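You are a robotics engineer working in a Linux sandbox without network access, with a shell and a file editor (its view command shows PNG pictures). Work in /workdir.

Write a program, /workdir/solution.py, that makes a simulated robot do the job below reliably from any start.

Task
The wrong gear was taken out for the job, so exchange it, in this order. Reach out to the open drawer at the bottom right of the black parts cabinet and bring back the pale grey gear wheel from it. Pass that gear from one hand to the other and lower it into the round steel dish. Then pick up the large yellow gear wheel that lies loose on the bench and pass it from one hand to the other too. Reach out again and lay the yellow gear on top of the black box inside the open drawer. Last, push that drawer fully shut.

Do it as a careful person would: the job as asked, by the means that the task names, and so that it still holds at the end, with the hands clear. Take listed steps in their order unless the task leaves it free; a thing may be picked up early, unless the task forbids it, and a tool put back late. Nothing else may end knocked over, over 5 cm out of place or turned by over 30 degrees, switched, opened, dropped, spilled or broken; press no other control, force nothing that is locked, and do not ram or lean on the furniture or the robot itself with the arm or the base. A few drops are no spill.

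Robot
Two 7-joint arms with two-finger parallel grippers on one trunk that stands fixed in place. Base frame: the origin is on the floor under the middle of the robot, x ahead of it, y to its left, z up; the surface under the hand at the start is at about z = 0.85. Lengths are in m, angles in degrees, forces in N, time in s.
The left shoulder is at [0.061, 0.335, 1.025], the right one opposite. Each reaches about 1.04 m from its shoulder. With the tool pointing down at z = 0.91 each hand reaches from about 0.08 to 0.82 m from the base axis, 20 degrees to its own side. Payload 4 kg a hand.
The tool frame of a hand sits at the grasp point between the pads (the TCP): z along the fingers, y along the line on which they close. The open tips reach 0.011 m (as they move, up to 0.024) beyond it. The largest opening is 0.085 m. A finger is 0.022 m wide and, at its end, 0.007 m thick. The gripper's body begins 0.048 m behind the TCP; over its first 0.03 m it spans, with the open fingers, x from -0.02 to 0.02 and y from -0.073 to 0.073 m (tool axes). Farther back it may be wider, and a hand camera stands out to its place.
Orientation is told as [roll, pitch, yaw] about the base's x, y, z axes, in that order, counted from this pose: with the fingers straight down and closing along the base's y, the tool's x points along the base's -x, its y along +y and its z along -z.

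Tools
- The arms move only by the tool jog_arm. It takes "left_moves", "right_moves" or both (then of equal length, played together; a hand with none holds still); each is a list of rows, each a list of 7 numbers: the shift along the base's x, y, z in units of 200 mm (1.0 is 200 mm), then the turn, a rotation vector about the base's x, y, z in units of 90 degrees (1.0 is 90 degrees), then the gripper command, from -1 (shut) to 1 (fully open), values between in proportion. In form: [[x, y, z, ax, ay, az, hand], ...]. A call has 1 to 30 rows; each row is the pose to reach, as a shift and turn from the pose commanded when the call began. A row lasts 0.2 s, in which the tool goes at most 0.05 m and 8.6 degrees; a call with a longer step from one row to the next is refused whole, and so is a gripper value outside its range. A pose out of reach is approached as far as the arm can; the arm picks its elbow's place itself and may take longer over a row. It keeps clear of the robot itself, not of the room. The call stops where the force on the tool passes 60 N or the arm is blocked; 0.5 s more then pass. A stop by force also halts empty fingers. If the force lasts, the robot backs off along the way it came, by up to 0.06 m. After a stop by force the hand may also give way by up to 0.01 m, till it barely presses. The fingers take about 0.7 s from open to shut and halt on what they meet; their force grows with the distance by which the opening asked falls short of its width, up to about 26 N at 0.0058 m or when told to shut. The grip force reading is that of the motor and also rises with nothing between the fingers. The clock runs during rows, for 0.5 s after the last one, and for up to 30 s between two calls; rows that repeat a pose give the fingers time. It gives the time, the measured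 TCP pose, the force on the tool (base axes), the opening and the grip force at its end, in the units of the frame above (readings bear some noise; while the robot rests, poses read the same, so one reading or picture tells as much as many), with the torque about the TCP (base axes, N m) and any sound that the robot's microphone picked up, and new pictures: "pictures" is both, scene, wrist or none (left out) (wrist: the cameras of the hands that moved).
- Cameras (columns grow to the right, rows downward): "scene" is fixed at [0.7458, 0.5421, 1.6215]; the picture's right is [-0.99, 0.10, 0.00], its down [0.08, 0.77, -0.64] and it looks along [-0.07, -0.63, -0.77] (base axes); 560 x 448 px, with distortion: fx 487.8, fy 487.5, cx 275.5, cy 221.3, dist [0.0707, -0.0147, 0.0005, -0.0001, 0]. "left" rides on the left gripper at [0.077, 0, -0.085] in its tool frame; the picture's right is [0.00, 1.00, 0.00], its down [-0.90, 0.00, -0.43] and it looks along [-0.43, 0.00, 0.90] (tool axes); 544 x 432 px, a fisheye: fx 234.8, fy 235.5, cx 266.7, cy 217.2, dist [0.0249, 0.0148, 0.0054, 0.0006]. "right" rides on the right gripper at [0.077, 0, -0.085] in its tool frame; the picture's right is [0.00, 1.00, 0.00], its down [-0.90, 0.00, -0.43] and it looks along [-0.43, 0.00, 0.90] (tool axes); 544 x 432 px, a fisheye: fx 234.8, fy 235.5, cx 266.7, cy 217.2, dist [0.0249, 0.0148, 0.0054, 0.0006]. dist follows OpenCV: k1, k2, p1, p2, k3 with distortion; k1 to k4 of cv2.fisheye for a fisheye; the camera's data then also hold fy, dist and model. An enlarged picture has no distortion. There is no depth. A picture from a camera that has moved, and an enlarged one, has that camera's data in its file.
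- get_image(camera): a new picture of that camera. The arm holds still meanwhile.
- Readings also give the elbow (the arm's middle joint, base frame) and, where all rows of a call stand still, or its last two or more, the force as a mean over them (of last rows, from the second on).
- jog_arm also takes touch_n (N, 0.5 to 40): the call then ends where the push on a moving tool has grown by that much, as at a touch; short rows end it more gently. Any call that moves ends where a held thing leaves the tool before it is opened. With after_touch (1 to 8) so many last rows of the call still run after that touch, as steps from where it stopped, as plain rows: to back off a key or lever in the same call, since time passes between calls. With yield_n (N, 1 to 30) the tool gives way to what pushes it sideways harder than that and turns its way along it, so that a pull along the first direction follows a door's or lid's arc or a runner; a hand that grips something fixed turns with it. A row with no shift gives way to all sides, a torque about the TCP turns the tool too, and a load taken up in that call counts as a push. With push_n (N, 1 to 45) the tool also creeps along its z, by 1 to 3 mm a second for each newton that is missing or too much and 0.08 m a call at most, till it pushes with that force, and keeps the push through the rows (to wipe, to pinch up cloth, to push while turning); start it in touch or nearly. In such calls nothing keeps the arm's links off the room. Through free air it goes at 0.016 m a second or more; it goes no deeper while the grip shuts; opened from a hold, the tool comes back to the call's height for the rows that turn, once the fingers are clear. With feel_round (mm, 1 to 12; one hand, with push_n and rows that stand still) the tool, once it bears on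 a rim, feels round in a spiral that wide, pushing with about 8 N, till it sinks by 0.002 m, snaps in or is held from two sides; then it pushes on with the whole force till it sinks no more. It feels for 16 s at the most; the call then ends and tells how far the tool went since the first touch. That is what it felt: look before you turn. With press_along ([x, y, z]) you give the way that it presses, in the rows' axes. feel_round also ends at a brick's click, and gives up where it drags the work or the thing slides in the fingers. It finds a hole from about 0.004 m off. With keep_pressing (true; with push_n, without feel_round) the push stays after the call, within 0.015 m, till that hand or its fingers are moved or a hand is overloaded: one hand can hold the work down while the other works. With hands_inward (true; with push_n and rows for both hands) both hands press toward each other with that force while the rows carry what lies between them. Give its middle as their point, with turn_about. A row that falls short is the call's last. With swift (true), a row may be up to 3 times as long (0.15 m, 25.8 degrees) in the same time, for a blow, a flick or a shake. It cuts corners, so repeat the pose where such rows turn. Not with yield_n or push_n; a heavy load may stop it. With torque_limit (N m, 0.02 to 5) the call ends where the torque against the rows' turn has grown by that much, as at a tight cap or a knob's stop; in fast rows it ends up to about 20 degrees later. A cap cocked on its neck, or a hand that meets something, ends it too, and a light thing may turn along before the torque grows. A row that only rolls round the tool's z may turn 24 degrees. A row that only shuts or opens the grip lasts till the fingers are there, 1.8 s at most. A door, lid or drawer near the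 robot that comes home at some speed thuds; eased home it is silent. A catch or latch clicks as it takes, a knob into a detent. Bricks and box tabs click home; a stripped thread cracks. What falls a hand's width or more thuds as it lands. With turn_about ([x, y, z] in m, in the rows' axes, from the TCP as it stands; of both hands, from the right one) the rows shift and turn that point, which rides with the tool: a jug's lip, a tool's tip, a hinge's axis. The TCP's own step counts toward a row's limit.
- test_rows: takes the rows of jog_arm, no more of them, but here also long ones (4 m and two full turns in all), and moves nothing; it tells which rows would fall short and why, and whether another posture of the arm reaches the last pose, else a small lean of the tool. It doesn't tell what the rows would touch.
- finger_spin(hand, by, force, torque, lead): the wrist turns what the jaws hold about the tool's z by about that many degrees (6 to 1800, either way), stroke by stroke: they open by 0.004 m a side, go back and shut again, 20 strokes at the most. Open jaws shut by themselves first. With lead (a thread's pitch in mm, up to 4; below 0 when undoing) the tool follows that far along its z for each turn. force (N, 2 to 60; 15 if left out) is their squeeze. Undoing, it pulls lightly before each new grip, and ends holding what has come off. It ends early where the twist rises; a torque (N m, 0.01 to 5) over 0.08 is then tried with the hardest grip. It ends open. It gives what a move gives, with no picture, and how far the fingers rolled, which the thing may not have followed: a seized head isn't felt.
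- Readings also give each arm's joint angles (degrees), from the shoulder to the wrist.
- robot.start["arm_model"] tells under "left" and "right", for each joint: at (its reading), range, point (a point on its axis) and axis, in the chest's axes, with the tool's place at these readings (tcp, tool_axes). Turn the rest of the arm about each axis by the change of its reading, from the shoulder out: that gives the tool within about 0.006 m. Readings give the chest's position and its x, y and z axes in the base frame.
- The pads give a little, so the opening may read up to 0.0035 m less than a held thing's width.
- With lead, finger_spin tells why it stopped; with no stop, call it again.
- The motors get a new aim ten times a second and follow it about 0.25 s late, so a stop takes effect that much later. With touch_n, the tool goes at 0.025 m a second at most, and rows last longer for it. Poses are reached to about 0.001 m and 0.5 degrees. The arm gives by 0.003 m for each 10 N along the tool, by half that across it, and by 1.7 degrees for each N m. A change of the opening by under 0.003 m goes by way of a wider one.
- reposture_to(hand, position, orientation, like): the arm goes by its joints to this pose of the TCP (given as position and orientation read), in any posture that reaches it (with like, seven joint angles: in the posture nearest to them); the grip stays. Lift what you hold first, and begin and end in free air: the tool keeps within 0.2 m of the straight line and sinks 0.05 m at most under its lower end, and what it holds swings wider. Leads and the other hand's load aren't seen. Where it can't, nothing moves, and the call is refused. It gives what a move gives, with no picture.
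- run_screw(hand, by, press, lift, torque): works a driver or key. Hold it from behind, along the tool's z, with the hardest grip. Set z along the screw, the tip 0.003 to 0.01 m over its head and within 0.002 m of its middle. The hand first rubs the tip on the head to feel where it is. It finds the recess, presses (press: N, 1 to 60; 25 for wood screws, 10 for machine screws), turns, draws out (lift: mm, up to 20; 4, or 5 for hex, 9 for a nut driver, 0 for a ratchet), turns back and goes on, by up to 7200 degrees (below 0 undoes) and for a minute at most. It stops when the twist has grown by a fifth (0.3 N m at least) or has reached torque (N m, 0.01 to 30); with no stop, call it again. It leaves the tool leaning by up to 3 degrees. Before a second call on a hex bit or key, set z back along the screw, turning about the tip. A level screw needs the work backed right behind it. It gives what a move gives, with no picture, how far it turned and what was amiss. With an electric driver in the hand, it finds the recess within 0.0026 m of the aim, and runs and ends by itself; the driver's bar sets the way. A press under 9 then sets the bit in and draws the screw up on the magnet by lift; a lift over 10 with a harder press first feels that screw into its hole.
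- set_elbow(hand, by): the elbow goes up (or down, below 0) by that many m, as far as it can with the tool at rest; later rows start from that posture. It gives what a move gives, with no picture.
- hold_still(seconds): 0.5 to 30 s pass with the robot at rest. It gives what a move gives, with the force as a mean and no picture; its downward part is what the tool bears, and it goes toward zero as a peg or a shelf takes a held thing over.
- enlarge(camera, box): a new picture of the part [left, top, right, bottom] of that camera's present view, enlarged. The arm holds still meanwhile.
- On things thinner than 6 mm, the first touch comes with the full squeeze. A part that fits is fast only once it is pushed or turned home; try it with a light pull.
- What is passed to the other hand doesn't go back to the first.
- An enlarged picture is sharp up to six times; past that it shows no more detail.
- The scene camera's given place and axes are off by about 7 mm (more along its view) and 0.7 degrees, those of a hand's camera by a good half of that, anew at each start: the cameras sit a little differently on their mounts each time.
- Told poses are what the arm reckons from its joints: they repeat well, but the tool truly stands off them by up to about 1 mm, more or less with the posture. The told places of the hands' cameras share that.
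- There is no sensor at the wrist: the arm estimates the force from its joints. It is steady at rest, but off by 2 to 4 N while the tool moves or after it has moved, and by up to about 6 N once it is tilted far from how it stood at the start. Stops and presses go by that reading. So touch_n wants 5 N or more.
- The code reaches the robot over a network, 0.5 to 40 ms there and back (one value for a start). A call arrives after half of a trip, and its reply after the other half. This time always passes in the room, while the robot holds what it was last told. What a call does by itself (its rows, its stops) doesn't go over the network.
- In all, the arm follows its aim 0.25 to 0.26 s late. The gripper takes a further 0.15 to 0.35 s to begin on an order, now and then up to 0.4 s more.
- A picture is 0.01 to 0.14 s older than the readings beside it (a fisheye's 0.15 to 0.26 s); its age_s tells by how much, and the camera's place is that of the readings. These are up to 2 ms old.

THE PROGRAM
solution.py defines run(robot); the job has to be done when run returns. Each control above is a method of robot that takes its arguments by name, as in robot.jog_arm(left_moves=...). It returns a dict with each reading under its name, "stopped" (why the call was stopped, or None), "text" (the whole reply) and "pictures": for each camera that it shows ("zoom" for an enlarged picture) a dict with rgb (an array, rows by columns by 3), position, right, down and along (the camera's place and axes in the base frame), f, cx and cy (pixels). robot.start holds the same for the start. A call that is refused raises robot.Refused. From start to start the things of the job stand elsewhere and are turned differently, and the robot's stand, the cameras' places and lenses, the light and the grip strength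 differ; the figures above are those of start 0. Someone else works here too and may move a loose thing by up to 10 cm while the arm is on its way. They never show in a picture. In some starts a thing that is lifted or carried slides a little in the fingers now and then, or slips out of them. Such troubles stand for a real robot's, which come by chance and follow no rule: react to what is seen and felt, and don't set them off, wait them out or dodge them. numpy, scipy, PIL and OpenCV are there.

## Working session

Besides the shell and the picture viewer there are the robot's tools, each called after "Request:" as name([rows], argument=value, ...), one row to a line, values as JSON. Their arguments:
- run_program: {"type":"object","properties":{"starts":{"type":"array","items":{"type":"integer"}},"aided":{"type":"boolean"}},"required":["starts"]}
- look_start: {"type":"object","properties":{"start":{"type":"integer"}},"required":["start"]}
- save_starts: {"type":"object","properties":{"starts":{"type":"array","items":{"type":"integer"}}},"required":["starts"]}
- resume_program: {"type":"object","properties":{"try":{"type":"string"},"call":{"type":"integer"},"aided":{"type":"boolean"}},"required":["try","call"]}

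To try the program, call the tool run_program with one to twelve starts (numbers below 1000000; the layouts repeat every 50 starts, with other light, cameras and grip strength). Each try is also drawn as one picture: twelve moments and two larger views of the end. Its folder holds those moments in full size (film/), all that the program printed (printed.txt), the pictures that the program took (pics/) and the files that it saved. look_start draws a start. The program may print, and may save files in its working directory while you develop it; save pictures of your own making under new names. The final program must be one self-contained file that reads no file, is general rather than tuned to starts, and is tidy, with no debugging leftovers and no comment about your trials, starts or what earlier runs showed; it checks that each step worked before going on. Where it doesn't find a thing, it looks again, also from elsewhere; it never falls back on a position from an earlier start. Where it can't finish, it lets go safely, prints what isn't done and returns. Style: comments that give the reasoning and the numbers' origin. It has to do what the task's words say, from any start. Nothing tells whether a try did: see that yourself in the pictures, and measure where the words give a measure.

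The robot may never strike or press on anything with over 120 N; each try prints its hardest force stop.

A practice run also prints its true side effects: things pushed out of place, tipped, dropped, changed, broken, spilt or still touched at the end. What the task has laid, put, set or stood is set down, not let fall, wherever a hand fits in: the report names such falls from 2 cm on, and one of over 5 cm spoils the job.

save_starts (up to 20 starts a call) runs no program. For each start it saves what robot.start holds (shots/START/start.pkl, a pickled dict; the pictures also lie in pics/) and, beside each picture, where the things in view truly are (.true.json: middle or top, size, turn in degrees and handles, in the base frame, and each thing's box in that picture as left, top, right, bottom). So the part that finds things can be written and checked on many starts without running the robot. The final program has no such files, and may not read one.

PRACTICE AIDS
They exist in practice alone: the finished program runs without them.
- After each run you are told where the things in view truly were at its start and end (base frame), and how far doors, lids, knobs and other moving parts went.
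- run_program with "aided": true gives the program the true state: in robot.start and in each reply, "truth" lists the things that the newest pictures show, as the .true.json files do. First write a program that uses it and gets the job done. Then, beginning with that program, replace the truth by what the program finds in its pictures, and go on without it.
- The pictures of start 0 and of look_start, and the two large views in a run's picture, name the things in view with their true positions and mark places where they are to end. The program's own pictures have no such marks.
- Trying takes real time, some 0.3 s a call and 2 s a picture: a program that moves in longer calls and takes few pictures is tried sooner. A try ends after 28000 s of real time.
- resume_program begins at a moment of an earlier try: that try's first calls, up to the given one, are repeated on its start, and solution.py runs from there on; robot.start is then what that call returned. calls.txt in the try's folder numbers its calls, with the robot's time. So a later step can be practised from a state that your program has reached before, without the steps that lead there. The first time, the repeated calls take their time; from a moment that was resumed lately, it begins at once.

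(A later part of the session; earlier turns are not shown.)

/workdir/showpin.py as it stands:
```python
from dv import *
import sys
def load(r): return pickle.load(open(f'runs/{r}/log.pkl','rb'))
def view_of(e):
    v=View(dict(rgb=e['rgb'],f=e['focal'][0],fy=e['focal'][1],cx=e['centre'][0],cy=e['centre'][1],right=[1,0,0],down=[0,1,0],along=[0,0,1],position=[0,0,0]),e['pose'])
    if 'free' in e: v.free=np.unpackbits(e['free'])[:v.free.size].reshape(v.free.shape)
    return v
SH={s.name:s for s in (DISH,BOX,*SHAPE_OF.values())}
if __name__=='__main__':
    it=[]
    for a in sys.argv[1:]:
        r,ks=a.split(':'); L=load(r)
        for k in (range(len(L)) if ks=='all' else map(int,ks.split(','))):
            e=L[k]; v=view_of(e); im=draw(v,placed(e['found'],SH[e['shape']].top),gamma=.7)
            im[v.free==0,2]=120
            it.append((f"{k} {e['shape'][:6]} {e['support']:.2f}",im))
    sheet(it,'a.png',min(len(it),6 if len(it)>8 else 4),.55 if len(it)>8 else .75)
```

Request:
run_program(starts=[53,56,57,59,60,61,62,64,65,66,68,69], aided=true)

```text
start 53: the program ran to its end; ended at 279 s after 167 calls; force stops 0; side effects: none; picture: runs/018_start53/film.png
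truly, at the start (base frame, m): large gear wheel middle [0.773, -0.031, 0.903], turned -90.0 degrees; parts dish middle [0.389, 0.032, 0.867], turned 155.0 degrees; large gear wheel middle [0.57, -0.094, 0.855], turned 159.0 degrees; project box middle [0.777, -0.029, 0.886], turned -90.0 degrees; bottom-row far-right drawer middle [0.803, -0.029, 0.889], slid to 0.115 (shut 0.0, open 0.118); sweep button middle [0.487, 0.508, 0.883], slid to -0.0 (shut 0.0, open 0.003); battery pack middle [0.541, 0.512, 0.896], turned -90.0 degrees; servo tester switch middle [0.487, 0.544, 0.882], turned to -12.0 degrees (shut -12.0, open 12.0)
truly, at the end (base frame, m): large gear wheel middle [0.39, 0.032, 0.859], turned -11.0 degrees; parts dish middle [0.389, 0.032, 0.867], turned 155.0 degrees; large gear wheel middle [0.897, -0.03, 0.903], turned -101.0 degrees; project box middle [0.891, -0.029, 0.886], turned -90.0 degrees; bottom-row far-right drawer middle [0.918, -0.029, 0.889], slid to 0.0 (shut 0.0, open 0.118); sweep button middle [0.487, 0.508, 0.883], slid to -0.0 (shut 0.0, open 0.003); servo tester switch middle [0.487, 0.544, 0.882], turned to -12.0 degrees (shut -12.0, open 12.0); battery pack middle [0.541, 0.512, 0.896], turned -90.0 degrees; servo horn middle [0.549, 0.578, 0.921], turned to -0.0 degrees (shut -92.0, open 92.0); servo angle dial middle [0.491, 0.588, 0.889], turned to -0.0 degrees (shut -90.0, open 90.0); servo tester middle [0.515, 0.55, 0.884], turned -90.0 degrees; practice board middle [0.52, 0.69, 0.858], turned -86.0 degrees; jumper wire middle [0.479, 0.751, 0.852], turned -55.0 degrees; three-way terminal block middle [0.578, 0.715, 0.857], turned -62.0 degrees
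truly, parts that move: bottom-row far-right drawer slides from 0 (shut) to 118 (open) mm: 115 at the start, -0 to 115.2 on the way, 0 at the end; sweep button slides from 0 (shut) to 3 (open) mm: -0 at the start, -0 to -0 on the way, -0 at the end; servo tester switch turns from -12 (shut) to 12 (open) degrees: -12 at the start, -12 to -12 on the way, -12 at the end; servo horn turns from -92 (shut) to 92 (open) degrees: -0 at the start, -0 to -0 on the way, -0 at the end; servo angle dial turns from -90 (shut) to 90 (open) degrees: -0 at the start, -0 to -0 on the way, -0 at the end; fifth-lowest-row far-right drawer slides from 0 (shut) to 118 (open) mm: 4 at the start, 4 to 4 on the way, 4 at the end; fourth-lowest-row far-right drawer slides from 0 (shut) to 118 (open) mm: 0 at the start, 0 to 0 on the way, 0 at the end; motors drawer slides from 0 (shut) to 118 (open) mm: 0 at the start, 0 to 0 on the way, 0 at the end
The gears are exchanged and the drawer is shut.

start 56: the program ran to its end; ended at 215 s after 153 calls; force stops 0; side effects: none; picture: runs/018_start56/film.png
truly, at the start (base frame, m): large gear wheel middle [0.773, -0.231, 0.903], turned -90.0 degrees; parts dish middle [0.49, 0.17, 0.867], turned -68.0 degrees; large gear wheel middle [0.506, -0.349, 0.855], turned -14.0 degrees; project box middle [0.777, -0.229, 0.886], turned -90.0 degrees; bottom-row far-right drawer middle [0.803, -0.229, 0.889], slid to 0.115 (shut 0.0, open 0.118); sweep button middle [0.487, 0.308, 0.883], slid to -0.0 (shut 0.0, open 0.003); battery pack middle [0.541, 0.312, 0.896], turned -90.0 degrees; servo tester switch middle [0.487, 0.344, 0.882], turned to -12.0 degrees (shut -12.0, open 12.0); servo horn middle [0.549, 0.378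, 0.921], turned to -0.0 degrees (shut -92.0, open 92.0); servo tester middle [0.515, 0.35, 0.884], turned -90.0 degrees; servo angle dial middle [0.491, 0.388, 0.889], turned to -0.0 degrees (shut -90.0, open 90.0); jumper wire middle [0.456, 0.428, 0.852], turned 50.0 degrees
truly, at the end (base frame, m): large gear wheel middle [0.773, -0.231, 0.903], turned -90.0 degrees; parts dish middle [0.49, 0.17, 0.867], turned -68.0 degrees; large gear wheel middle [0.506, -0.349, 0.855], turned -14.0 degrees; project box middle [0.777, -0.229, 0.886], turned -90.0 degrees; bottom-row far-right drawer middle [0.803, -0.229, 0.889], slid to 0.115 (shut 0.0, open 0.118); servo angle dial middle [0.491, 0.388, 0.889], turned to -0.0 degrees (shut -90.0, open 90.0); servo horn middle [0.549, 0.378, 0.921], turned to -0.0 degrees (shut -92.0, open 92.0); jumper wire middle [0.456, 0.428, 0.852], turned 50.0 degrees; servo tester switch middle [0.487, 0.344, 0.882], turned to -12.0 degrees (shut -12.0, open 12.0); practice board middle [0.52, 0.49, 0.858], turned -86.0 degrees; sweep button middle [0.487, 0.308, 0.883], slid to -0.0 (shut 0.0, open 0.003); servo tester middle [0.515, 0.35, 0.884], turned -90.0 degrees; jumper wire middle [0.479, 0.551, 0.852], turned -55.0 degrees; battery pack middle [0.541, 0.312, 0.896], turned -90.0 degrees; flux brush middle [0.488, 0.625, 0.866], turned -32.0 degrees; jumper wire middle [0.52, 0.579, 0.852], turned -15.0 degrees
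truly, parts that move: bottom-row far-right drawer slides from 0 (shut) to 118 (open) mm: 115 at the start, 115 to 115 on the way, 115 at the end; sweep button slides from 0 (shut) to 3 (open) mm: -0 at the start, -0 to -0 on the way, -0 at the end; servo tester switch turns from -12 (shut) to 12 (open) degrees: -12 at the start, -12 to -12 on the way, -12 at the end; servo horn turns from -92 (shut) to 92 (open) degrees: -0 at the start, -0 to -0 on the way, -0 at the end; servo angle dial turns from -90 (shut) to 90 (open) degrees: -0 at the start, -0 to -0 on the way, -0 at the end; fifth-lowest-row far-left drawer slides from 0 (shut) to 118 (open) mm: 0 at the start, 0 to 0 on the way, 0 at the end; third-lowest-row far-right drawer slides from 0 (shut) to 118 (open) mm: 0 at the start, 0 to 0 on the way, 0 at the end; fourth-lowest-row far-right drawer slides from 0 (shut) to 118 (open) mm: 0 at the start, 0 to 0 on the way, 0 at the end
Looking again: the grey gear has moved.
Looking again: the grey gear has moved.
Looking again: the grey gear has moved.
Looking again: the grey gear has moved.
Looking again: the grey gear has moved.
Looking again: the grey gear has moved.
Looking again: the grey gear has moved.
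Looking again: the grey gear has moved.
Looking again: the grey gear has moved.
Looking again: the grey gear has moved.
Looking again: the grey gear has moved.
Looking again: the grey gear has moved.
Stopped: the grey gear keeps getting away. Not done: grey gear into the dish; yellow gear on to the box; drawer shut.

start 57: the program ran to its end; ended at 280 s after 168 calls; force stops 0; side effects: none; picture: runs/018_start57/film.png
truly, at the start (base frame, m): large gear wheel middle [0.823, 0.019, 0.903], turned -90.0 degrees; parts dish middle [0.516, 0.253, 0.867], turned 154.0 degrees; large gear wheel middle [0.624, -0.296, 0.855], turned 174.0 degrees; project box middle [0.827, 0.021, 0.886], turned -90.0 degrees; bottom-row far-right drawer middle [0.853, 0.021, 0.889], slid to 0.115 (shut 0.0, open 0.118)
truly, at the end (base frame, m): large gear wheel middle [0.517, 0.253, 0.859], turned 11.0 degrees; parts dish middle [0.516, 0.253, 0.867], turned 154.0 degrees; large gear wheel middle [0.947, 0.022, 0.903], turned -100.0 degrees; project box middle [0.941, 0.021, 0.886], turned -90.0 degrees; bottom-row far-right drawer middle [0.968, 0.021, 0.889], slid to -0.0 (shut 0.0, open 0.118); sweep button middle [0.537, 0.558, 0.883], slid to -0.0 (shut 0.0, open 0.003); servo tester switch middle [0.537, 0.594, 0.882], turned to -12.0 degrees (shut -12.0, open 12.0); battery pack middle [0.591, 0.562, 0.896], turned -90.0 degrees; servo angle dial middle [0.541, 0.638, 0.889], turned to -0.0 degrees (shut -90.0, open 90.0); servo horn middle [0.599, 0.628, 0.921], turned to -0.0 degrees (shut -92.0, open 92.0); servo tester middle [0.565, 0.6, 0.884], turned -90.0 degrees; practice board middle [0.57, 0.74, 0.858], turned -86.0 degrees
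truly, parts that move: bottom-row far-right drawer slides from 0 (shut) to 118 (open) mm: 115 at the start, -0 to 115.1 on the way, -0 at the end; sweep button slides from 0 (shut) to 3 (open) mm: -0 at the start, -0 to -0 on the way, -0 at the end; servo tester switch turns from -12 (shut) to 12 (open) degrees: -12 at the start, -12 to -12 on the way, -12 at the end; servo horn turns from -92 (shut) to 92 (open) degrees: -0 at the start, -0 to -0 on the way, -0 at the end; servo angle dial turns from -90 (shut) to 90 (open) degrees: -0 at the start, -0 to -0 on the way, -0 at the end; fourth-lowest-row far-right drawer slides from 0 (shut) to 118 (open) mm: 0 at the start, 0 to 0 on the way, 0 at the end; fifth-lowest-row far-right drawer slides from 0 (shut) to 118 (open) mm: 4 at the start, 4 to 4 on the way, 4 at the end; third-lowest-row far-right drawer slides from 0 (shut) to 118 (open) mm: 0 at the start, 0 to 0 on the way, 0 at the end
The gears are exchanged and the drawer is shut.

start 59: the program ran to its end; ended at 317 s after 195 calls; force stops 0; side effects: none; picture: runs/018_start59/film.png
truly, at the start (base frame, m): large gear wheel middle [0.773, -0.081, 0.903], turned -90.0 degrees; parts dish middle [0.462, 0.021, 0.867], turned 78.0 degrees; large gear wheel middle [0.557, -0.374, 0.855], turned -86.0 degrees; project box middle [0.777, -0.079, 0.886], turned -90.0 degrees; bottom-row far-right drawer middle [0.803, -0.079, 0.889], slid to 0.115 (shut 0.0, open 0.118)
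truly, at the end (base frame, m): large gear wheel middle [0.463, 0.021, 0.859], turned -11.0 degrees; parts dish middle [0.462, 0.021, 0.867], turned 78.0 degrees; large gear wheel middle [0.89, -0.079, 0.903], turned 2.0 degrees; project box middle [0.891, -0.079, 0.886], turned -90.0 degrees; bottom-row far-right drawer middle [0.918, -0.079, 0.889], slid to -0.0 (shut 0.0, open 0.118); sweep button middle [0.487, 0.458, 0.883], slid to -0.0 (shut 0.0, open 0.003); servo tester switch middle [0.487, 0.494, 0.882], turned to -12.0 degrees (shut -12.0, open 12.0); servo angle dial middle [0.491, 0.538, 0.889], turned to -0.0 degrees (shut -90.0, open 90.0); servo horn middle [0.549, 0.528, 0.921], turned to -0.0 degrees (shut -92.0, open 92.0); battery pack middle [0.541, 0.462, 0.896], turned -90.0 degrees; servo tester middle [0.515, 0.5, 0.884], turned -90.0 degrees; practice board middle [0.52, 0.64, 0.858], turned -86.0 degrees; jumper wire middle [0.478, 0.702, 0.852], turned -55.0 degrees; three-way terminal block middle [0.578, 0.665, 0.857], turned -62.0 degrees; jumper wire middle [0.519, 0.729, 0.852], turned -15.0 degrees; flux brush middle [0.488, 0.775, 0.866], turned -32.0 degrees
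truly, parts that move: bottom-row far-right drawer slides from 0 (shut) to 118 (open) mm: 115 at the start, -0 to 115 on the way, -0 at the end; sweep button slides from 0 (shut) to 3 (open) mm: -0 at the start, -0 to -0 on the way, -0 at the end; servo tester switch turns from -12 (shut) to 12 (open) degrees: -12 at the start, -12 to -12 on the way, -12 at the end; servo horn turns from -92 (shut) to 92 (open) degrees: -0 at the start, -0 to -0 on the way, -0 at the end; servo angle dial turns from -90 (shut) to 90 (open) degrees: -0 at the start, -0 to -0 on the way, -0 at the end; fifth-lowest-row far-right drawer slides from 0 (shut) to 118 (open) mm: 4 at the start, 4 to 4 on the way, 4 at the end; fourth-lowest-row far-right drawer slides from 0 (shut) to 118 (open) mm: 0 at the start, 0 to 0 on the way, 0 at the end; motors drawer slides from 0 (shut) to 118 (open) mm: 0 at the start, 0 to 0 on the way, 0 at the end
Looking again: the yellow gear slipped from the left hand.
The gears are exchanged and the drawer is shut.

start 60: the program ran to its end; ended at 94 s after 80 calls; force stops 0; side effects: gear grey is still touched; picture: runs/018_start60/film.png
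truly, at the start (base frame, m): large gear wheel middle [0.823, -0.081, 0.903], turned -90.0 degrees; parts dish middle [0.523, 0.249, 0.867], turned 157.0 degrees; large gear wheel middle [0.703, -0.146, 0.855], turned 86.0 degrees; project box middle [0.827, -0.079, 0.886], turned -90.0 degrees; bottom-row far-right drawer middle [0.853, -0.079, 0.889], slid to 0.115 (shut 0.0, open 0.118); sweep button middle [0.537, 0.458, 0.883], slid to -0.0 (shut 0.0, open 0.003); battery pack middle [0.591, 0.462, 0.896], turned -90.0 degrees; servo tester switch middle [0.537, 0.494, 0.882], turned to -12.0 degrees (shut -12.0, open 12.0); servo tester middle [0.565, 0.5, 0.884], turned -90.0 degrees; servo horn middle [0.599, 0.528, 0.921], turned to -0.0 degrees (shut -92.0, open 92.0); servo angle dial middle [0.541, 0.538, 0.889], turned to -0.0 degrees (shut -90.0, open 90.0)
truly, at the end (base frame, m): large gear wheel middle [0.753, -0.081, 1.003], turned -90.0 degrees; parts dish middle [0.523, 0.249, 0.867], turned 157.0 degrees; large gear wheel middle [0.703, -0.146, 0.855], turned 86.0 degrees; project box middle [0.827, -0.079, 0.886], turned -90.0 degrees; bottom-row far-right drawer middle [0.853, -0.079, 0.889], slid to 0.1149 (shut 0.0, open 0.118); battery box middle [0.924, -0.071, 1.013], turned -91.0 degrees; narrow perfboard middle [0.93, -0.065, 0.962], turned -90.0 degrees; small perfboard middle [0.931, -0.105, 0.957], turned -89.0 degrees; small motor middle [0.884, -0.093, 0.881], turned -10.0 degrees; printed block middle [0.959, -0.079, 1.007], turned -90.0 degrees; control knob middle [0.93, 0.018, 0.956], turned -90.0 degrees; third-lowest-row far-right drawer middle [0.968, -0.079, 1.011], slid to 0.0 (shut 0.0, open 0.118); fourth-lowest-row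 far-right drawer middle [0.969, -0.109, 1.067], slid to 0.0 (shut 0.0, open 0.118); fourth-lowest-row seventh-from-left drawer middle [0.969, -0.049, 1.067], slid to 0.0 (shut 0.0, open 0.118); control knob middle [0.917, 0.054, 0.956], turned -76.0 degrees; second-lowest-row far-right drawer middle [0.968, -0.079, 0.95], slid to 0.0 (shut 0.0, open 0.118)
truly, parts that move: bottom-row far-right drawer slides from 0 (shut) to 118 (open) mm: 115 at the start, 114.8 to 115 on the way, 114.9 at the end; sweep button slides from 0 (shut) to 3 (open) mm: -0 at the start, -0 to -0 on the way, -0 at the end; servo tester switch turns from -12 (shut) to 12 (open) degrees: -12 at the start, -12 to -12 on the way, -12 at the end; servo horn turns from -92 (shut) to 92 (open) degrees: -0 at the start, -0 to -0 on the way, -0 at the end; servo angle dial turns from -90 (shut) to 90 (open) degrees: -0 at the start, -0 to -0 on the way, -0 at the end; fourth-lowest-row far-right drawer slides from 0 (shut) to 118 (open) mm: 0 at the start, 0 to 0 on the way, 0 at the end; fifth-lowest-row far-right drawer slides from 0 (shut) to 118 (open) mm: 4 at the start, 4 to 4 on the way, 4 at the end; third-lowest-row far-right drawer slides from 0 (shut) to 118 (open) mm: 0 at the start, 0 to 0 on the way, 0 at the end
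Stopped: the hands can't meet. Not done: grey gear into the dish; yellow gear on to the box; drawer shut.
The hands aren't parked: the right hand finds no way to set the grey gear down.

start 61: the program ran to its end; ended at 269 s after 163 calls; force stops 0; side effects: none; picture: runs/018_start61/film.png
truly, at the start (base frame, m): large gear wheel middle [0.773, -0.031, 0.903], turned -90.0 degrees; parts dish middle [0.524, 0.056, 0.867], turned 148.0 degrees; large gear wheel middle [0.497, -0.341, 0.855], turned 163.0 degrees; project box middle [0.777, -0.029, 0.886], turned -90.0 degrees; bottom-row far-right drawer middle [0.803, -0.029, 0.889], slid to 0.115 (shut 0.0, open 0.118)
truly, at the end (base frame, m): large gear wheel middle [0.526, 0.056, 0.859], turned 0.0 degrees; parts dish middle [0.524, 0.056, 0.867], turned 148.0 degrees; large gear wheel middle [0.897, -0.028, 0.903], turned -102.0 degrees; project box middle [0.891, -0.029, 0.886], turned -90.0 degrees; bottom-row far-right drawer middle [0.918, -0.029, 0.889], slid to -0.0 (shut 0.0, open 0.118); sweep button middle [0.487, 0.508, 0.883], slid to -0.0 (shut 0.0, open 0.003); servo tester switch middle [0.487, 0.544, 0.882], turned to -12.0 degrees (shut -12.0, open 12.0); battery pack middle [0.541, 0.512, 0.896], turned -90.0 degrees; servo horn middle [0.549, 0.578, 0.921], turned to -0.0 degrees (shut -92.0, open 92.0); servo angle dial middle [0.491, 0.588, 0.889], turned to -0.0 degrees (shut -90.0, open 90.0); servo tester middle [0.515, 0.55, 0.884], turned -90.0 degrees; practice board middle [0.52, 0.69, 0.858], turned -86.0 degrees; three-way terminal block middle [0.578, 0.715, 0.857], turned -62.0 degrees
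truly, parts that move: bottom-row far-right drawer slides from 0 (shut) to 118 (open) mm: 115 at the start, -0 to 115 on the way, -0 at the end; sweep button slides from 0 (shut) to 3 (open) mm: -0 at the start, -0 to -0 on the way, -0 at the end; servo tester switch turns from -12 (shut) to 12 (open) degrees: -12 at the start, -12 to -12 on the way, -12 at the end; servo horn turns from -92 (shut) to 92 (open) degrees: -0 at the start, -0 to -0 on the way, -0 at the end; servo angle dial turns from -90 (shut) to 90 (open) degrees: -0 at the start, -0 to -0 on the way, -0 at the end; fifth-lowest-row far-right drawer slides from 0 (shut) to 118 (open) mm: 4 at the start, 4 to 4 on the way, 4 at the end; fourth-lowest-row far-right drawer slides from 0 (shut) to 118 (open) mm: 0 at the start, 0 to 0 on the way, 0 at the end; motors drawer slides from 0 (shut) to 118 (open) mm: 0 at the start, 0 to 0 on the way, 0 at the end
The gears are exchanged and the drawer is shut.

start 62: the program ran to its end; ended at 280 s after 169 calls; force stops 0; side effects: none; picture: runs/018_start62/film.png
truly, at the start (base frame, m): large gear wheel middle [0.923, 0.119, 0.903], turned -90.0 degrees; parts dish middle [0.606, 0.142, 0.867], turned 153.0 degrees; large gear wheel middle [0.62, -0.174, 0.855], turned 41.0 degrees; project box middle [0.927, 0.121, 0.886], turned -90.0 degrees; bottom-row far-right drawer middle [0.953, 0.121, 0.889], slid to 0.115 (shut 0.0, open 0.118)
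truly, at the end (base frame, m): large gear wheel middle [0.606, 0.142, 0.859], turned 172.0 degrees; parts dish middle [0.606, 0.142, 0.867], turned 153.0 degrees; large gear wheel middle [1.042, 0.121, 0.903], turned 132.0 degrees; project box middle [1.041, 0.121, 0.886], turned -90.0 degrees; bottom-row far-right drawer middle [1.069, 0.121, 0.889], slid to 0.0 (shut 0.0, open 0.118); sweep button middle [0.637, 0.658, 0.883], slid to -0.0 (shut 0.0, open 0.003); servo tester switch middle [0.637, 0.694, 0.882], turned to -12.0 degrees (shut -12.0, open 12.0); battery pack middle [0.691, 0.662, 0.896], turned -90.0 degrees
truly, parts that move: bottom-row far-right drawer slides from 0 (shut) to 118 (open) mm: 115 at the start, -0 to 115.7 on the way, 0 at the end; sweep button slides from 0 (shut) to 3 (open) mm: -0 at the start, -0 to -0 on the way, -0 at the end; servo tester switch turns from -12 (shut) to 12 (open) degrees: -12 at the start, -12 to -12 on the way, -12 at the end; servo horn turns from -92 (shut) to 92 (open) degrees: -0 at the start, -0 to -0 on the way, -0 at the end; servo angle dial turns from -90 (shut) to 90 (open) degrees: -0 at the start, -0 to -0 on the way, -0 at the end; fourth-lowest-row fifth-from-left drawer slides from 0 (shut) to 118 (open) mm: 0 at the start, 0 to 0 on the way, 0 at the end; fourth-lowest-row sixth-from-left drawer slides from 0 (shut) to 118 (open) mm: 0 at the start, 0 to 0 on the way, 0 at the end; third-lowest-row far-right drawer slides from 0 (shut) to 118 (open) mm: 0 at the start, 0 to 0 on the way, 0 at the end
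The gears are exchanged and the drawer is shut.

start 64: the program ran to its end; ended at 269 s after 163 calls; force stops 0; side effects: none; picture: runs/018_start64/film.png
truly, at the start (base frame, m): large gear wheel middle [0.773, -0.081, 0.903], turned -90.0 degrees; parts dish middle [0.546, 0.3, 0.867], turned 168.0 degrees; large gear wheel middle [0.498, -0.233, 0.855], turned 156.0 degrees; project box middle [0.777, -0.079, 0.886], turned -90.0 degrees; bottom-row far-right drawer middle [0.803, -0.079, 0.889], slid to 0.115 (shut 0.0, open 0.118); sweep button middle [0.487, 0.458, 0.883], slid to -0.0 (shut 0.0, open 0.003); battery pack middle [0.541, 0.462, 0.896], turned -90.0 degrees; servo tester switch middle [0.487, 0.494, 0.882], turned to -12.0 degrees (shut -12.0, open 12.0); relay middle [0.86, -0.12, 1.11], turned -90.0 degrees; servo horn middle [0.549, 0.528, 0.921], turned to -0.0 degrees (shut -92.0, open 92.0); servo tester middle [0.515, 0.5, 0.884], turned -90.0 degrees; servo angle dial middle [0.491, 0.538, 0.889], turned to -0.0 degrees (shut -90.0, open 90.0)
truly, at the end (base frame, m): large gear wheel middle [0.547, 0.3, 0.859], turned 0.0 degrees; parts dish middle [0.546, 0.3, 0.867], turned 168.0 degrees; large gear wheel middle [0.896, -0.078, 0.903], turned -115.0 degrees; project box middle [0.891, -0.079, 0.886], turned -90.0 degrees; bottom-row far-right drawer middle [0.918, -0.079, 0.889], slid to -0.0 (shut 0.0, open 0.118); sweep button middle [0.487, 0.458, 0.883], slid to -0.0 (shut 0.0, open 0.003); servo tester switch middle [0.487, 0.494, 0.882], turned to -12.0 degrees (shut -12.0, open 12.0); servo angle dial middle [0.491, 0.538, 0.889], turned to -0.0 degrees (shut -90.0, open 90.0);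 servo horn middle [0.549, 0.528, 0.921], turned to -0.0 degrees (shut -92.0, open 92.0); battery pack middle [0.541, 0.462, 0.896], turned -90.0 degrees; servo tester middle [0.515, 0.5, 0.884], turned -90.0 degrees; practice board middle [0.52, 0.64, 0.858], turned -86.0 degrees; three-way terminal block middle [0.578, 0.665, 0.857], turned -62.0 degrees; jumper wire middle [0.52, 0.729, 0.852], turned -15.0 degrees; flux brush middle [0.488, 0.775, 0.866], turned -32.0 degrees
truly, parts that move: bottom-row far-right drawer slides from 0 (shut) to 118 (open) mm: 115 at the start, -0 to 115 on the way, -0 at the end; sweep button slides from 0 (shut) to 3 (open) mm: -0 at the start, -0 to -0 on the way, -0 at the end; servo tester switch turns from -12 (shut) to 12 (open) degrees: -12 at the start, -12 to -12 on the way, -12 at the end; servo horn turns from -92 (shut) to 92 (open) degrees: -0 at the start, -0 to -0 on the way, -0 at the end; servo angle dial turns from -90 (shut) to 90 (open) degrees: -0 at the start, -0 to -0 on the way, -0 at the end; fifth-lowest-row far-right drawer slides from 0 (shut) to 118 (open) mm: 4 at the start, 4 to 4 on the way, 4 at the end; fifth-lowest-row third-from-left drawer slides from 0 (shut) to 118 (open) mm: 0 at the start, 0 to 0 on the way, 0 at the end; fourth-lowest-row third-from-left drawer slides from 0 (shut) to 118 (open) mm: 0 at the start, 0 to 0 on the way, 0 at the end
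The gears are exchanged and the drawer is shut.

start 65: the program ran to its end; ended at 296 s after 182 calls; force stops 0; side effects: none; picture: runs/018_start65/film.png
truly, at the start (base frame, m): large gear wheel middle [0.823, 0.019, 0.903], turned -90.0 degrees; parts dish middle [0.433, 0.424, 0.867], turned -132.0 degrees; large gear wheel middle [0.685, -0.098, 0.855], turned -114.0 degrees; project box middle [0.827, 0.021, 0.886], turned -90.0 degrees; bottom-row far-right drawer middle [0.853, 0.021, 0.889], slid to 0.115 (shut 0.0, open 0.118)
truly, at the end (base frame, m): large gear wheel middle [0.435, 0.424, 0.859], turned -180.0 degrees; parts dish middle [0.433, 0.424, 0.867], turned -132.0 degrees; large gear wheel middle [0.941, 0.019, 0.903], turned -35.0 degrees; project box middle [0.942, 0.021, 0.886], turned -90.0 degrees; bottom-row far-right drawer middle [0.968, 0.021, 0.889], slid to -0.0 (shut 0.0, open 0.118); sweep button middle [0.537, 0.558, 0.883], slid to -0.0 (shut 0.0, open 0.003); servo tester switch middle [0.537, 0.594, 0.882], turned to -12.0 degrees (shut -12.0, open 12.0); battery pack middle [0.591, 0.562, 0.896], turned -90.0 degrees; servo angle dial middle [0.541, 0.638, 0.889], turned to -0.0 degrees (shut -90.0, open 90.0); servo horn middle [0.599, 0.628, 0.921], turned to -0.0 degrees (shut -92.0, open 92.0); servo tester middle [0.565, 0.6, 0.884], turned -90.0 degrees; practice board middle [0.57, 0.74, 0.858], turned -86.0 degrees
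truly, parts that move: bottom-row far-right drawer slides from 0 (shut) to 118 (open) mm: 115 at the start, -0 to 115 on the way, -0 at the end; sweep button slides from 0 (shut) to 3 (open) mm: -0 at the start, -0 to -0 on the way, -0 at the end; servo tester switch turns from -12 (shut) to 12 (open) degrees: -12 at the start, -12 to -12 on the way, -12 at the end; servo horn turns from -92 (shut) to 92 (open) degrees: -0 at the start, -0 to -0 on the way, -0 at the end; servo angle dial turns from -90 (shut) to 90 (open) degrees: -0 at the start, -0 to -0 on the way, -0 at the end; fourth-lowest-row far-right drawer slides from 0 (shut) to 118 (open) mm: 0 at the start, 0 to 0 on the way, 0 at the end; fifth-lowest-row far-right drawer slides from 0 (shut) to 118 (open) mm: 4 at the start, 4 to 4 on the way, 4 at the end; third-lowest-row far-right drawer slides from 0 (shut) to 118 (open) mm: 0 at the start, 0 to 0 on the way, 0 at the end
Looking again: the yellow gear has moved.
The gears are exchanged and the drawer is shut.

start 66: the program ran to its end; ended at 281 s after 167 calls; force stops 0; side effects: none; picture: runs/018_start66/film.png
truly, at the start (base frame, m): large gear wheel middle [0.773, -0.081, 0.903], turned -90.0 degrees; parts dish middle [0.351, -0.002, 0.867], turned 98.0 degrees; large gear wheel middle [0.546, -0.213, 0.855], turned 38.0 degrees; project box middle [0.777, -0.079, 0.886], turned -90.0 degrees; bottom-row far-right drawer middle [0.803, -0.079, 0.889], slid to 0.115 (shut 0.0, open 0.118); sweep button middle [0.487, 0.458, 0.883], slid to -0.0 (shut 0.0, open 0.003); battery pack middle [0.541, 0.462, 0.896], turned -90.0 degrees; servo tester switch middle [0.487, 0.494, 0.882], turned to -12.0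 degrees (shut -12.0, open 12.0); servo tester middle [0.515, 0.5, 0.884], turned -90.0 degrees; servo horn middle [0.549, 0.528, 0.921], turned to -0.0 degrees (shut -92.0, open 92.0); servo angle dial middle [0.491, 0.538, 0.889], turned to -0.0 degrees (shut -90.0, open 90.0)
truly, at the end (base frame, m): large gear wheel middle [0.352, -0.003, 0.859], turned 0.0 degrees; parts dish middle [0.351, -0.002, 0.867], turned 98.0 degrees; large gear wheel middle [0.895, -0.075, 0.903], turned 125.0 degrees; project box middle [0.891, -0.079, 0.886], turned -90.0 degrees; bottom-row far-right drawer middle [0.919, -0.079, 0.889], slid to 0.0 (shut 0.0, open 0.118); sweep button middle [0.487, 0.458, 0.883], slid to -0.0 (shut 0.0, open 0.003); servo tester switch middle [0.487, 0.494, 0.882], turned to -12.0 degrees (shut -12.0, open 12.0); servo angle dial middle [0.491, 0.538, 0.889], turned to -0.0 degrees (shut -90.0, open 90.0); servo horn middle [0.549, 0.528, 0.921], turned to -0.0 degrees (shut -92.0, open 92.0); battery pack middle [0.541, 0.462, 0.896], turned -90.0 degrees; servo tester middle [0.515, 0.5, 0.884], turned -90.0 degrees; jumper wire middle [0.456, 0.578, 0.852], turned 50.0 degrees; practice board middle [0.52, 0.64, 0.858], turned -86.0 degrees; jumper wire middle [0.478, 0.702, 0.852], turned -55.0 degrees; three-way terminal block middle [0.578, 0.665, 0.857], turned -62.0 degrees; jumper wire middle [0.519, 0.729, 0.852], turned -15.0 degrees
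truly, parts that move: bottom-row far-right drawer slides from 0 (shut) to 118 (open) mm: 115 at the start, -0 to 115 on the way, 0 at the end; sweep button slides from 0 (shut) to 3 (open) mm: -0 at the start, -0 to -0 on the way, -0 at the end; servo tester switch turns from -12 (shut) to 12 (open) degrees: -12 at the start, -12 to -12 on the way, -12 at the end; servo horn turns from -92 (shut) to 92 (open) degrees: -0 at the start, -0 to -0 on the way, -0 at the end; servo angle dial turns from -90 (shut) to 90 (open) degrees: -0 at the start, -0 to -0 on the way, -0 at the end; fifth-lowest-row far-right drawer slides from 0 (shut) to 118 (open) mm: 4 at the start, 4 to 4 on the way, 4 at the end; fourth-lowest-row far-right drawer slides from 0 (shut) to 118 (open) mm: 0 at the start, 0 to 0 on the way, 0 at the end; fifth-lowest-row third-from-left drawer slides from 0 (shut) to 118 (open) mm: 0 at the start, 0 to 0 on the way, 0 at the end
The gears are exchanged and the drawer is shut.

start 68: the program ran to its end; ended at 355 s after 320 calls; force stops 0; side effects: none; picture: runs/018_start68/film.png
truly, at the start (base frame, m): large gear wheel middle [0.773, 0.019, 0.903], turned -90.0 degrees; parts dish middle [0.44, 0.109, 0.867], turned -24.0 degrees; large gear wheel middle [0.562, -0.135, 0.855], turned 90.0 degrees; project box middle [0.777, 0.021, 0.886], turned -90.0 degrees; bottom-row far-right drawer middle [0.803, 0.021, 0.889], slid to 0.115 (shut 0.0, open 0.118); sweep button middle [0.487, 0.558, 0.883], slid to -0.0 (shut 0.0, open 0.003); battery pack middle [0.541, 0.562, 0.896], turned -90.0 degrees
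truly, at the end (base frame, m): large gear wheel middle [0.387, 0.059, 0.874], turned -4.0 degrees; parts dish middle [0.44, 0.109, 0.867], turned -24.0 degrees; large gear wheel middle [0.562, -0.135, 0.855], turned 90.0 degrees; project box middle [0.777, 0.019, 0.886], turned -90.0 degrees; bottom-row far-right drawer middle [0.803, 0.021, 0.889], slid to 0.115 (shut 0.0, open 0.118); sweep button middle [0.487, 0.558, 0.883], slid to -0.0 (shut 0.0, open 0.003); battery pack middle [0.541, 0.562, 0.896], turned -90.0 degrees; servo tester switch middle [0.487, 0.594, 0.882], turned to -12.0 degrees (shut -12.0, open 12.0); servo horn middle [0.549, 0.628, 0.921], turned to -0.0 degrees (shut -92.0, open 92.0); servo angle dial middle [0.491, 0.638, 0.889], turned to -0.0 degrees (shut -90.0, open 90.0); servo tester middle [0.515, 0.6, 0.884], turned -90.0 degrees; practice board middle [0.52, 0.74, 0.858], turned -86.0 degrees
truly, parts that move: bottom-row far-right drawer slides from 0 (shut) to 118 (open) mm: 115 at the start, 114.9 to 115.1 on the way, 115 at the end; sweep button slides from 0 (shut) to 3 (open) mm: -0 at the start, -0 to -0 on the way, -0 at the end; servo tester switch turns from -12 (shut) to 12 (open) degrees: -12 at the start, -12 to -12 on the way, -12 at the end; servo horn turns from -92 (shut) to 92 (open) degrees: -0 at the start, -0 to -0 on the way, -0 at the end; servo angle dial turns from -90 (shut) to 90 (open) degrees: -0 at the start, -0 to -0 on the way, -0 at the end; fifth-lowest-row fourth-from-left drawer slides from 0 (shut) to 118 (open) mm: 0 at the start, 0 to 0 on the way, 0 at the end; fifth-lowest-row fifth-from-left drawer slides from 0 (shut) to 118 (open) mm: 0 at the start, 0 to 0 on the way, 0 at the end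; fourth-lowest-row fourth-from-left drawer slides from 0 (shut) to 118 (open) mm: 0 at the start, 0 to 0 on the way, 0 at the end
Looking again: the grey gear slipped from the right hand.
Stopped: the grey gear is nowhere to be seen. Not done: grey gear into the dish; yellow gear on to the box; drawer shut.

start 69: the program ran to its end; ended at 279 s after 168 calls; force stops 0; side effects: none; picture: runs/018_start69/film.png
truly, at the start (base frame, m): large gear wheel middle [0.773, -0.031, 0.903], turned -90.0 degrees; parts dish middle [0.488, 0.027, 0.867], turned 28.0 degrees; large gear wheel middle [0.576, -0.232, 0.855], turned 49.0 degrees; project box middle [0.777, -0.029, 0.886], turned -90.0 degrees; bottom-row far-right drawer middle [0.803, -0.029, 0.889], slid to 0.115 (shut 0.0, open 0.118); sweep button middle [0.487, 0.508, 0.883], slid to -0.0 (shut 0.0, open 0.003); battery pack middle [0.541, 0.512, 0.896], turned -90.0 degrees; servo tester switch middle [0.487, 0.544, 0.882], turned to -12.0 degrees (shut -12.0, open 12.0); servo tester middle [0.515, 0.55, 0.884], turned -90.0 degrees
truly, at the end (base frame, m): large gear wheel middle [0.489, 0.026, 0.859], turned 0.0 degrees; parts dish middle [0.488, 0.027, 0.867], turned 28.0 degrees; large gear wheel middle [0.892, -0.028, 0.903], turned 140.0 degrees; project box middle [0.892, -0.029, 0.886], turned -90.0 degrees; bottom-row far-right drawer middle [0.919, -0.029, 0.889], slid to 0.0 (shut 0.0, open 0.118); sweep button middle [0.487, 0.508, 0.883], slid to -0.0 (shut 0.0, open 0.003); servo tester switch middle [0.487, 0.544, 0.882], turned to -12.0 degrees (shut -12.0, open 12.0); battery pack middle [0.541, 0.512, 0.896], turned -90.0 degrees; servo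 horn middle [0.549, 0.578, 0.921], turned to -0.0 degrees (shut -92.0, open 92.0); servo angle dial middle [0.491, 0.588, 0.889], turned to -0.0 degrees (shut -90.0, open 90.0); servo tester middle [0.515, 0.55, 0.884], turned -90.0 degrees; jumper wire middle [0.457, 0.628, 0.852], turned 50.0 degrees; practice board middle [0.52, 0.69, 0.858], turned -86.0 degrees; jumper wire middle [0.479, 0.751, 0.852], turned -55.0 degrees; three-way terminal block middle [0.578, 0.715, 0.857], turned -62.0 degrees
truly, parts that move: bottom-row far-right drawer slides from 0 (shut) to 118 (open) mm: 115 at the start, -0 to 115 on the way, 0 at the end; sweep button slides from 0 (shut) to 3 (open) mm: -0 at the start, -0 to -0 on the way, -0 at the end; servo tester switch turns from -12 (shut) to 12 (open) degrees: -12 at the start, -12 to -12 on the way, -12 at the end; servo horn turns from -92 (shut) to 92 (open) degrees: -0 at the start, -0 to -0 on the way, -0 at the end; servo angle dial turns from -90 (shut) to 90 (open) degrees: -0 at the start, -0 to -0 on the way, -0 at the end; fifth-lowest-row far-right drawer slides from 0 (shut) to 118 (open) mm: 4 at the start, 4 to 4 on the way, 4 at the end; fourth-lowest-row far-right drawer slides from 0 (shut) to 118 (open) mm: 0 at the start, 0 to 0 on the way, 0 at the end; fifth-lowest-row fourth-from-left drawer slides from 0 (shut) to 118 (open) mm: 0 at the start, 0 to 0 on the way, 0 at the end
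The gears are exchanged and the drawer is shut.
```

```bash
cd /workdir; head -30 runs/018_start56/trace.txt | cut -c1-160; echo; sed -n 12,45p runs/018_start60/trace.txt | cut -c1-160; echo; grep -v "pin[0-9]\|None err\|search" runs/018_start68/trace.txt | sed -n 8,60p | cut -c1-160
```

```text
  15.3 #6  calibrate True [76.9, 1.8, -88.9]
  33.8 #12  calibrate True [75.4, -2.3, -80.2]
  38.7 #14 find grey gear
  38.7 #14 search grey gear
  38.7 #16   pin0 grey gear 0.01 hub 0.62 z 0.8220 ([0.773, -0.231, 0.903], 0)
  38.7 #16  inspect scene None err None
  38.7 #17   pin1 grey gear 0.15 hub 0.38 z 0.8827 ([0.773, -0.231, 0.903], 0)
  38.7 #17  inspect scene None err None
  38.7 #18   pin2 grey gear 0.64 hub 0.66 z 0.9292 ([0.773, -0.231, 0.903], 0)
  38.7 #18  inspect scene ([0.7757, -0.2747, 0.898], np.True_) err [2.7, -43.7]
  38.7 #19   pin3 black box 0.84 hub 0.00 z 0.9125 ([0.777, -0.229, 0.886], 0)
  38.7 #19  inspect scene ([0.7797, -0.2719, 0.898], np.float64(0.1)) err [2.7, -42.9]
  38.7 #19 find steel dish
  38.7 #19 search steel dish
  38.7 #21   pin4 steel dish 0.98 hub 0.00 z 0.9056 ([0.49, 0.17, 0.867], 0)
  38.7 #21  inspect scene ([0.4883, 0.1418, 0.854], True) err [-1.7, -28.2]
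  38.7 #21 find grey gear
  38.7 #21 search grey gear
  38.7 #23   pin5 grey gear 0.02 hub 0.62 z 0.8217 ([0.773, -0.231, 0.903], 0)
  38.7 #23  inspect scene None err None
  38.7 #24   pin6 grey gear 0.17 hub 0.46 z 0.8724 ([0.773, -0.231, 0.903], 0)
  38.7 #24  inspect scene None err None
  38.7 #25   pin7 grey gear 0.64 hub 0.65 z 0.9293 ([0.773, -0.231, 0.903], 0)
  38.7 #25  inspect scene ([0.7757, -0.2747, 0.898], np.True_) err [2.7, -43.7]
  38.7 #25 pick right grey gear 
  43.0 #26  fingers right (0.0678,) 0.0683 lag [0.0, -0.1, 0.1] [0.38, -0.4501, 1.1301]
  49.7 #30   pin8 grey gear 0.25 hub 0.06 z 0.9044 ([0.773, -0.231, 0.903], 0)
  49.7 #30  inspect right None err None
  49.7 #30 PRINT Looking again: the grey gear has moved.
  49.7 #30 free_hands

  39.2 #19  inspect scene None err None
  39.2 #20   pin4 grey gear 0.12 hub 0.09 z 0.8720 ([0.823, -0.081, 0.903], 0)
  39.2 #20  inspect scene None err None
  39.2 #21   pin5 grey gear 0.09 hub 0.09 z 0.8607 ([0.823, -0.081, 0.903], 0)
  39.2 #21  inspect scene None err None
  39.2 #22   pin6 grey gear 0.03 hub 0.13 z 0.9237 ([0.823, -0.081, 0.903], 0)
  39.2 #22  inspect scene None err None
  39.2 #23   pin7 grey gear 0.07 hub 0.12 z 0.8566 ([0.823, -0.081, 0.903], 0)
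  39.2 #23  inspect scene None err None
  39.2 #24   pin8 grey gear 0.15 hub 0.28 z 0.8608 ([0.823, -0.081, 0.903], 0)
  39.2 #24  inspect scene None err None
  39.2 #25   pin9 grey gear 0.07 hub 0.27 z 0.8101 ([0.823, -0.081, 0.903], 0)
  39.2 #25  inspect scene None err None
  39.2 #26   pin10 grey gear 0.04 hub -0.05 z 0.9206 ([0.823, -0.081, 0.903], 0)
  39.2 #26  inspect scene None err None
  39.2 #27   pin11 grey gear 0.23 hub 0.34 z 0.8588 ([0.823, -0.081, 0.903], 0)
  39.2 #27  inspect scene None err None
  47.1 #29 search grey gear
  49.4 #33   pin12 grey gear 0.76 hub 0.86 z 0.9080 ([0.823, -0.081, 0.903], 0)
  49.4 #33  inspect right ([0.8257, -0.0831, 0.898], np.True_) err [2.7, -2.1]
  54.1 #36   pin13 black box 0.18 hub 0.00 z 0.9391 ([0.827, -0.079, 0.886], 0)
  54.1 #36  inspect scene None err None
  54.1 #36 find black box
  54.1 #36 search black box
  54.1 #38   pin14 black box 0.54 hub 0.00 z 0.9011 ([0.827, -0.079, 0.886], 0)
  54.1 #38  inspect scene ([0.1693, 0.1802, 0.898], np.float64(3.2)) err [-657.7, 259.2]
  54.1 #38 find steel dish
  54.1 #38 search steel dish
  54.1 #40   pin15 steel dish 0.88 hub 0.00 z 0.8760 ([0.523, 0.249, 0.867], 0)
  54.1 #40  inspect scene ([0.5304, 0.2327, 0.854], True) err [7.4, -16.3]
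  54.1 #40 find grey gear
  54.1 #40 search grey gear
  54.1 #42   pin16 grey gear 0.03 hub 0.15 z 0.8928 ([0.823, -0.081, 0.903], 0)
  54.1 #42  inspect scene None err None

  47.9 #22  inspect scene ([0.4444, 0.1155, 0.854], True) err [4.4, 6.5]
  47.9 #22 find grey gear
  47.9 #24  inspect scene ([0.7779, 0.0245, 0.898], np.True_) err [4.9, 5.5]
  47.9 #24 pick left grey gear 
  51.3 #25  fingers left (0.0678,) 0.0684 lag [0.0, 0.3, -0.1] [0.38, 0.4503, 1.1299]
  60.1 #30  inspect left ([0.7743, 0.0199, 0.898], np.True_) err [1.3, 0.9]
  62.7 #33  inspect left ([0.774, 0.019, 0.898], np.True_) err [1.0, 0.0]
  63.7 #34  stance left cost 12 lean 24 head 0 stretch 0.691
  66.0 #36   jog left {'touch_n': 12} True miss [-0.3, -0.6, 0.0] [-1.5, 0.7, 0.9]
  68.3 #38   jog left {'touch_n': 8} True miss [0.2, -0.1, 2.0] [-0.5, -0.5, 3.5]
  70.7 #40  fingers left (0,) 0.048 lag [-0.3, 0.1, 0.4] [0.7719, 0.0191, 0.922]
  74.1 #44  grip left moved [-0.1, 0.0, -0.1] [0.5, -0.5] w 0.048 err [0.0, 0.1, -1.9]
  74.1 #44 hand_over left
  78.9 #45  fingers right (0.0698,) 0.0699 lag [-0.3, -0.1, 0.1] [0.3797, -0.4501, 1.1301]
  96.5 #54  grip left moved [-0.0, 0.0, 0.0] [-0.9, -0.3] w 0.048 err [0.0, -2.6, -0.4]
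 104.1 #57  fingers right (0,) 0.048 lag [-0.4, -0.4, 0.6] [0.5494, 0.0233, 1.0089]
 105.3 #58  fingers left (0.0638,) 0.0636 lag [0.4, -0.4, 0.0] [0.5541, 0.058, 1.0048]
 112.6 #61 lay_down right
 113.6 #63  grip right moved [-0.1, -0.1, -0.7] [-0.3, -1.1] w 0.048 err [-1.0, -2.3, 0.9]
 118.8 #64 stopped reposture_to stopped (right hand): the held thing left the tool; the commanded pose is now the measured
 118.8 #64 PRINT Looking again: the grey gear slipped from the right hand.
 118.8 #64 free_hands
 120.2 #65  fingers right (0.04,) 0.04 lag [0.0, -0.1, 0.3] [0.5254, 0.0491, 1.0196]
 126.8 #67 find grey gear
 355.2 #320 PRINT Stopped: the grey gear is nowhere to be seen. Not done: grey gear into the dish; yellow gear on to the box; drawer shut.
 355.2 #320 free_hands
```

```bash
cd /workdir && ls runs/018_start60/pics | head -20; grep -n "pin" runs/018_start60/trace.txt | head -4; python3 showpin.py 018_start56:2,8 018_start60:0,1,2,12,13,14
```

```text
000_left.json
000_left.png
000_right.json
000_right.png
000_scene.json
000_scene.png
008_zoom.json
008_zoom.png
017_zoom.json
017_zoom.png
021_scene.json
021_scene.png
022_zoom.json
022_zoom.png
023_zoom.json
023_zoom.png
024_zoom.json
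024_zoom.png
025_zoom.json
025_zoom.png
5:  39.2 #16   pin0 grey gear 0.05 hub 0.00 z 0.8509 ([0.823, -0.081, 0.903], 0)
7:  39.2 #17   pin1 grey gear 0.03 hub 0.11 z 0.8888 ([0.823, -0.081, 0.903], 0)
9:  39.2 #18   pin2 grey gear 0.19 hub 0.18 z 0.6026 ([0.823, -0.081, 0.903], 0)
11:  39.2 #19   pin3 grey gear 0.22 hub 0.24 z -2.6054 ([0.823, -0.081, 0.903], 0)
```

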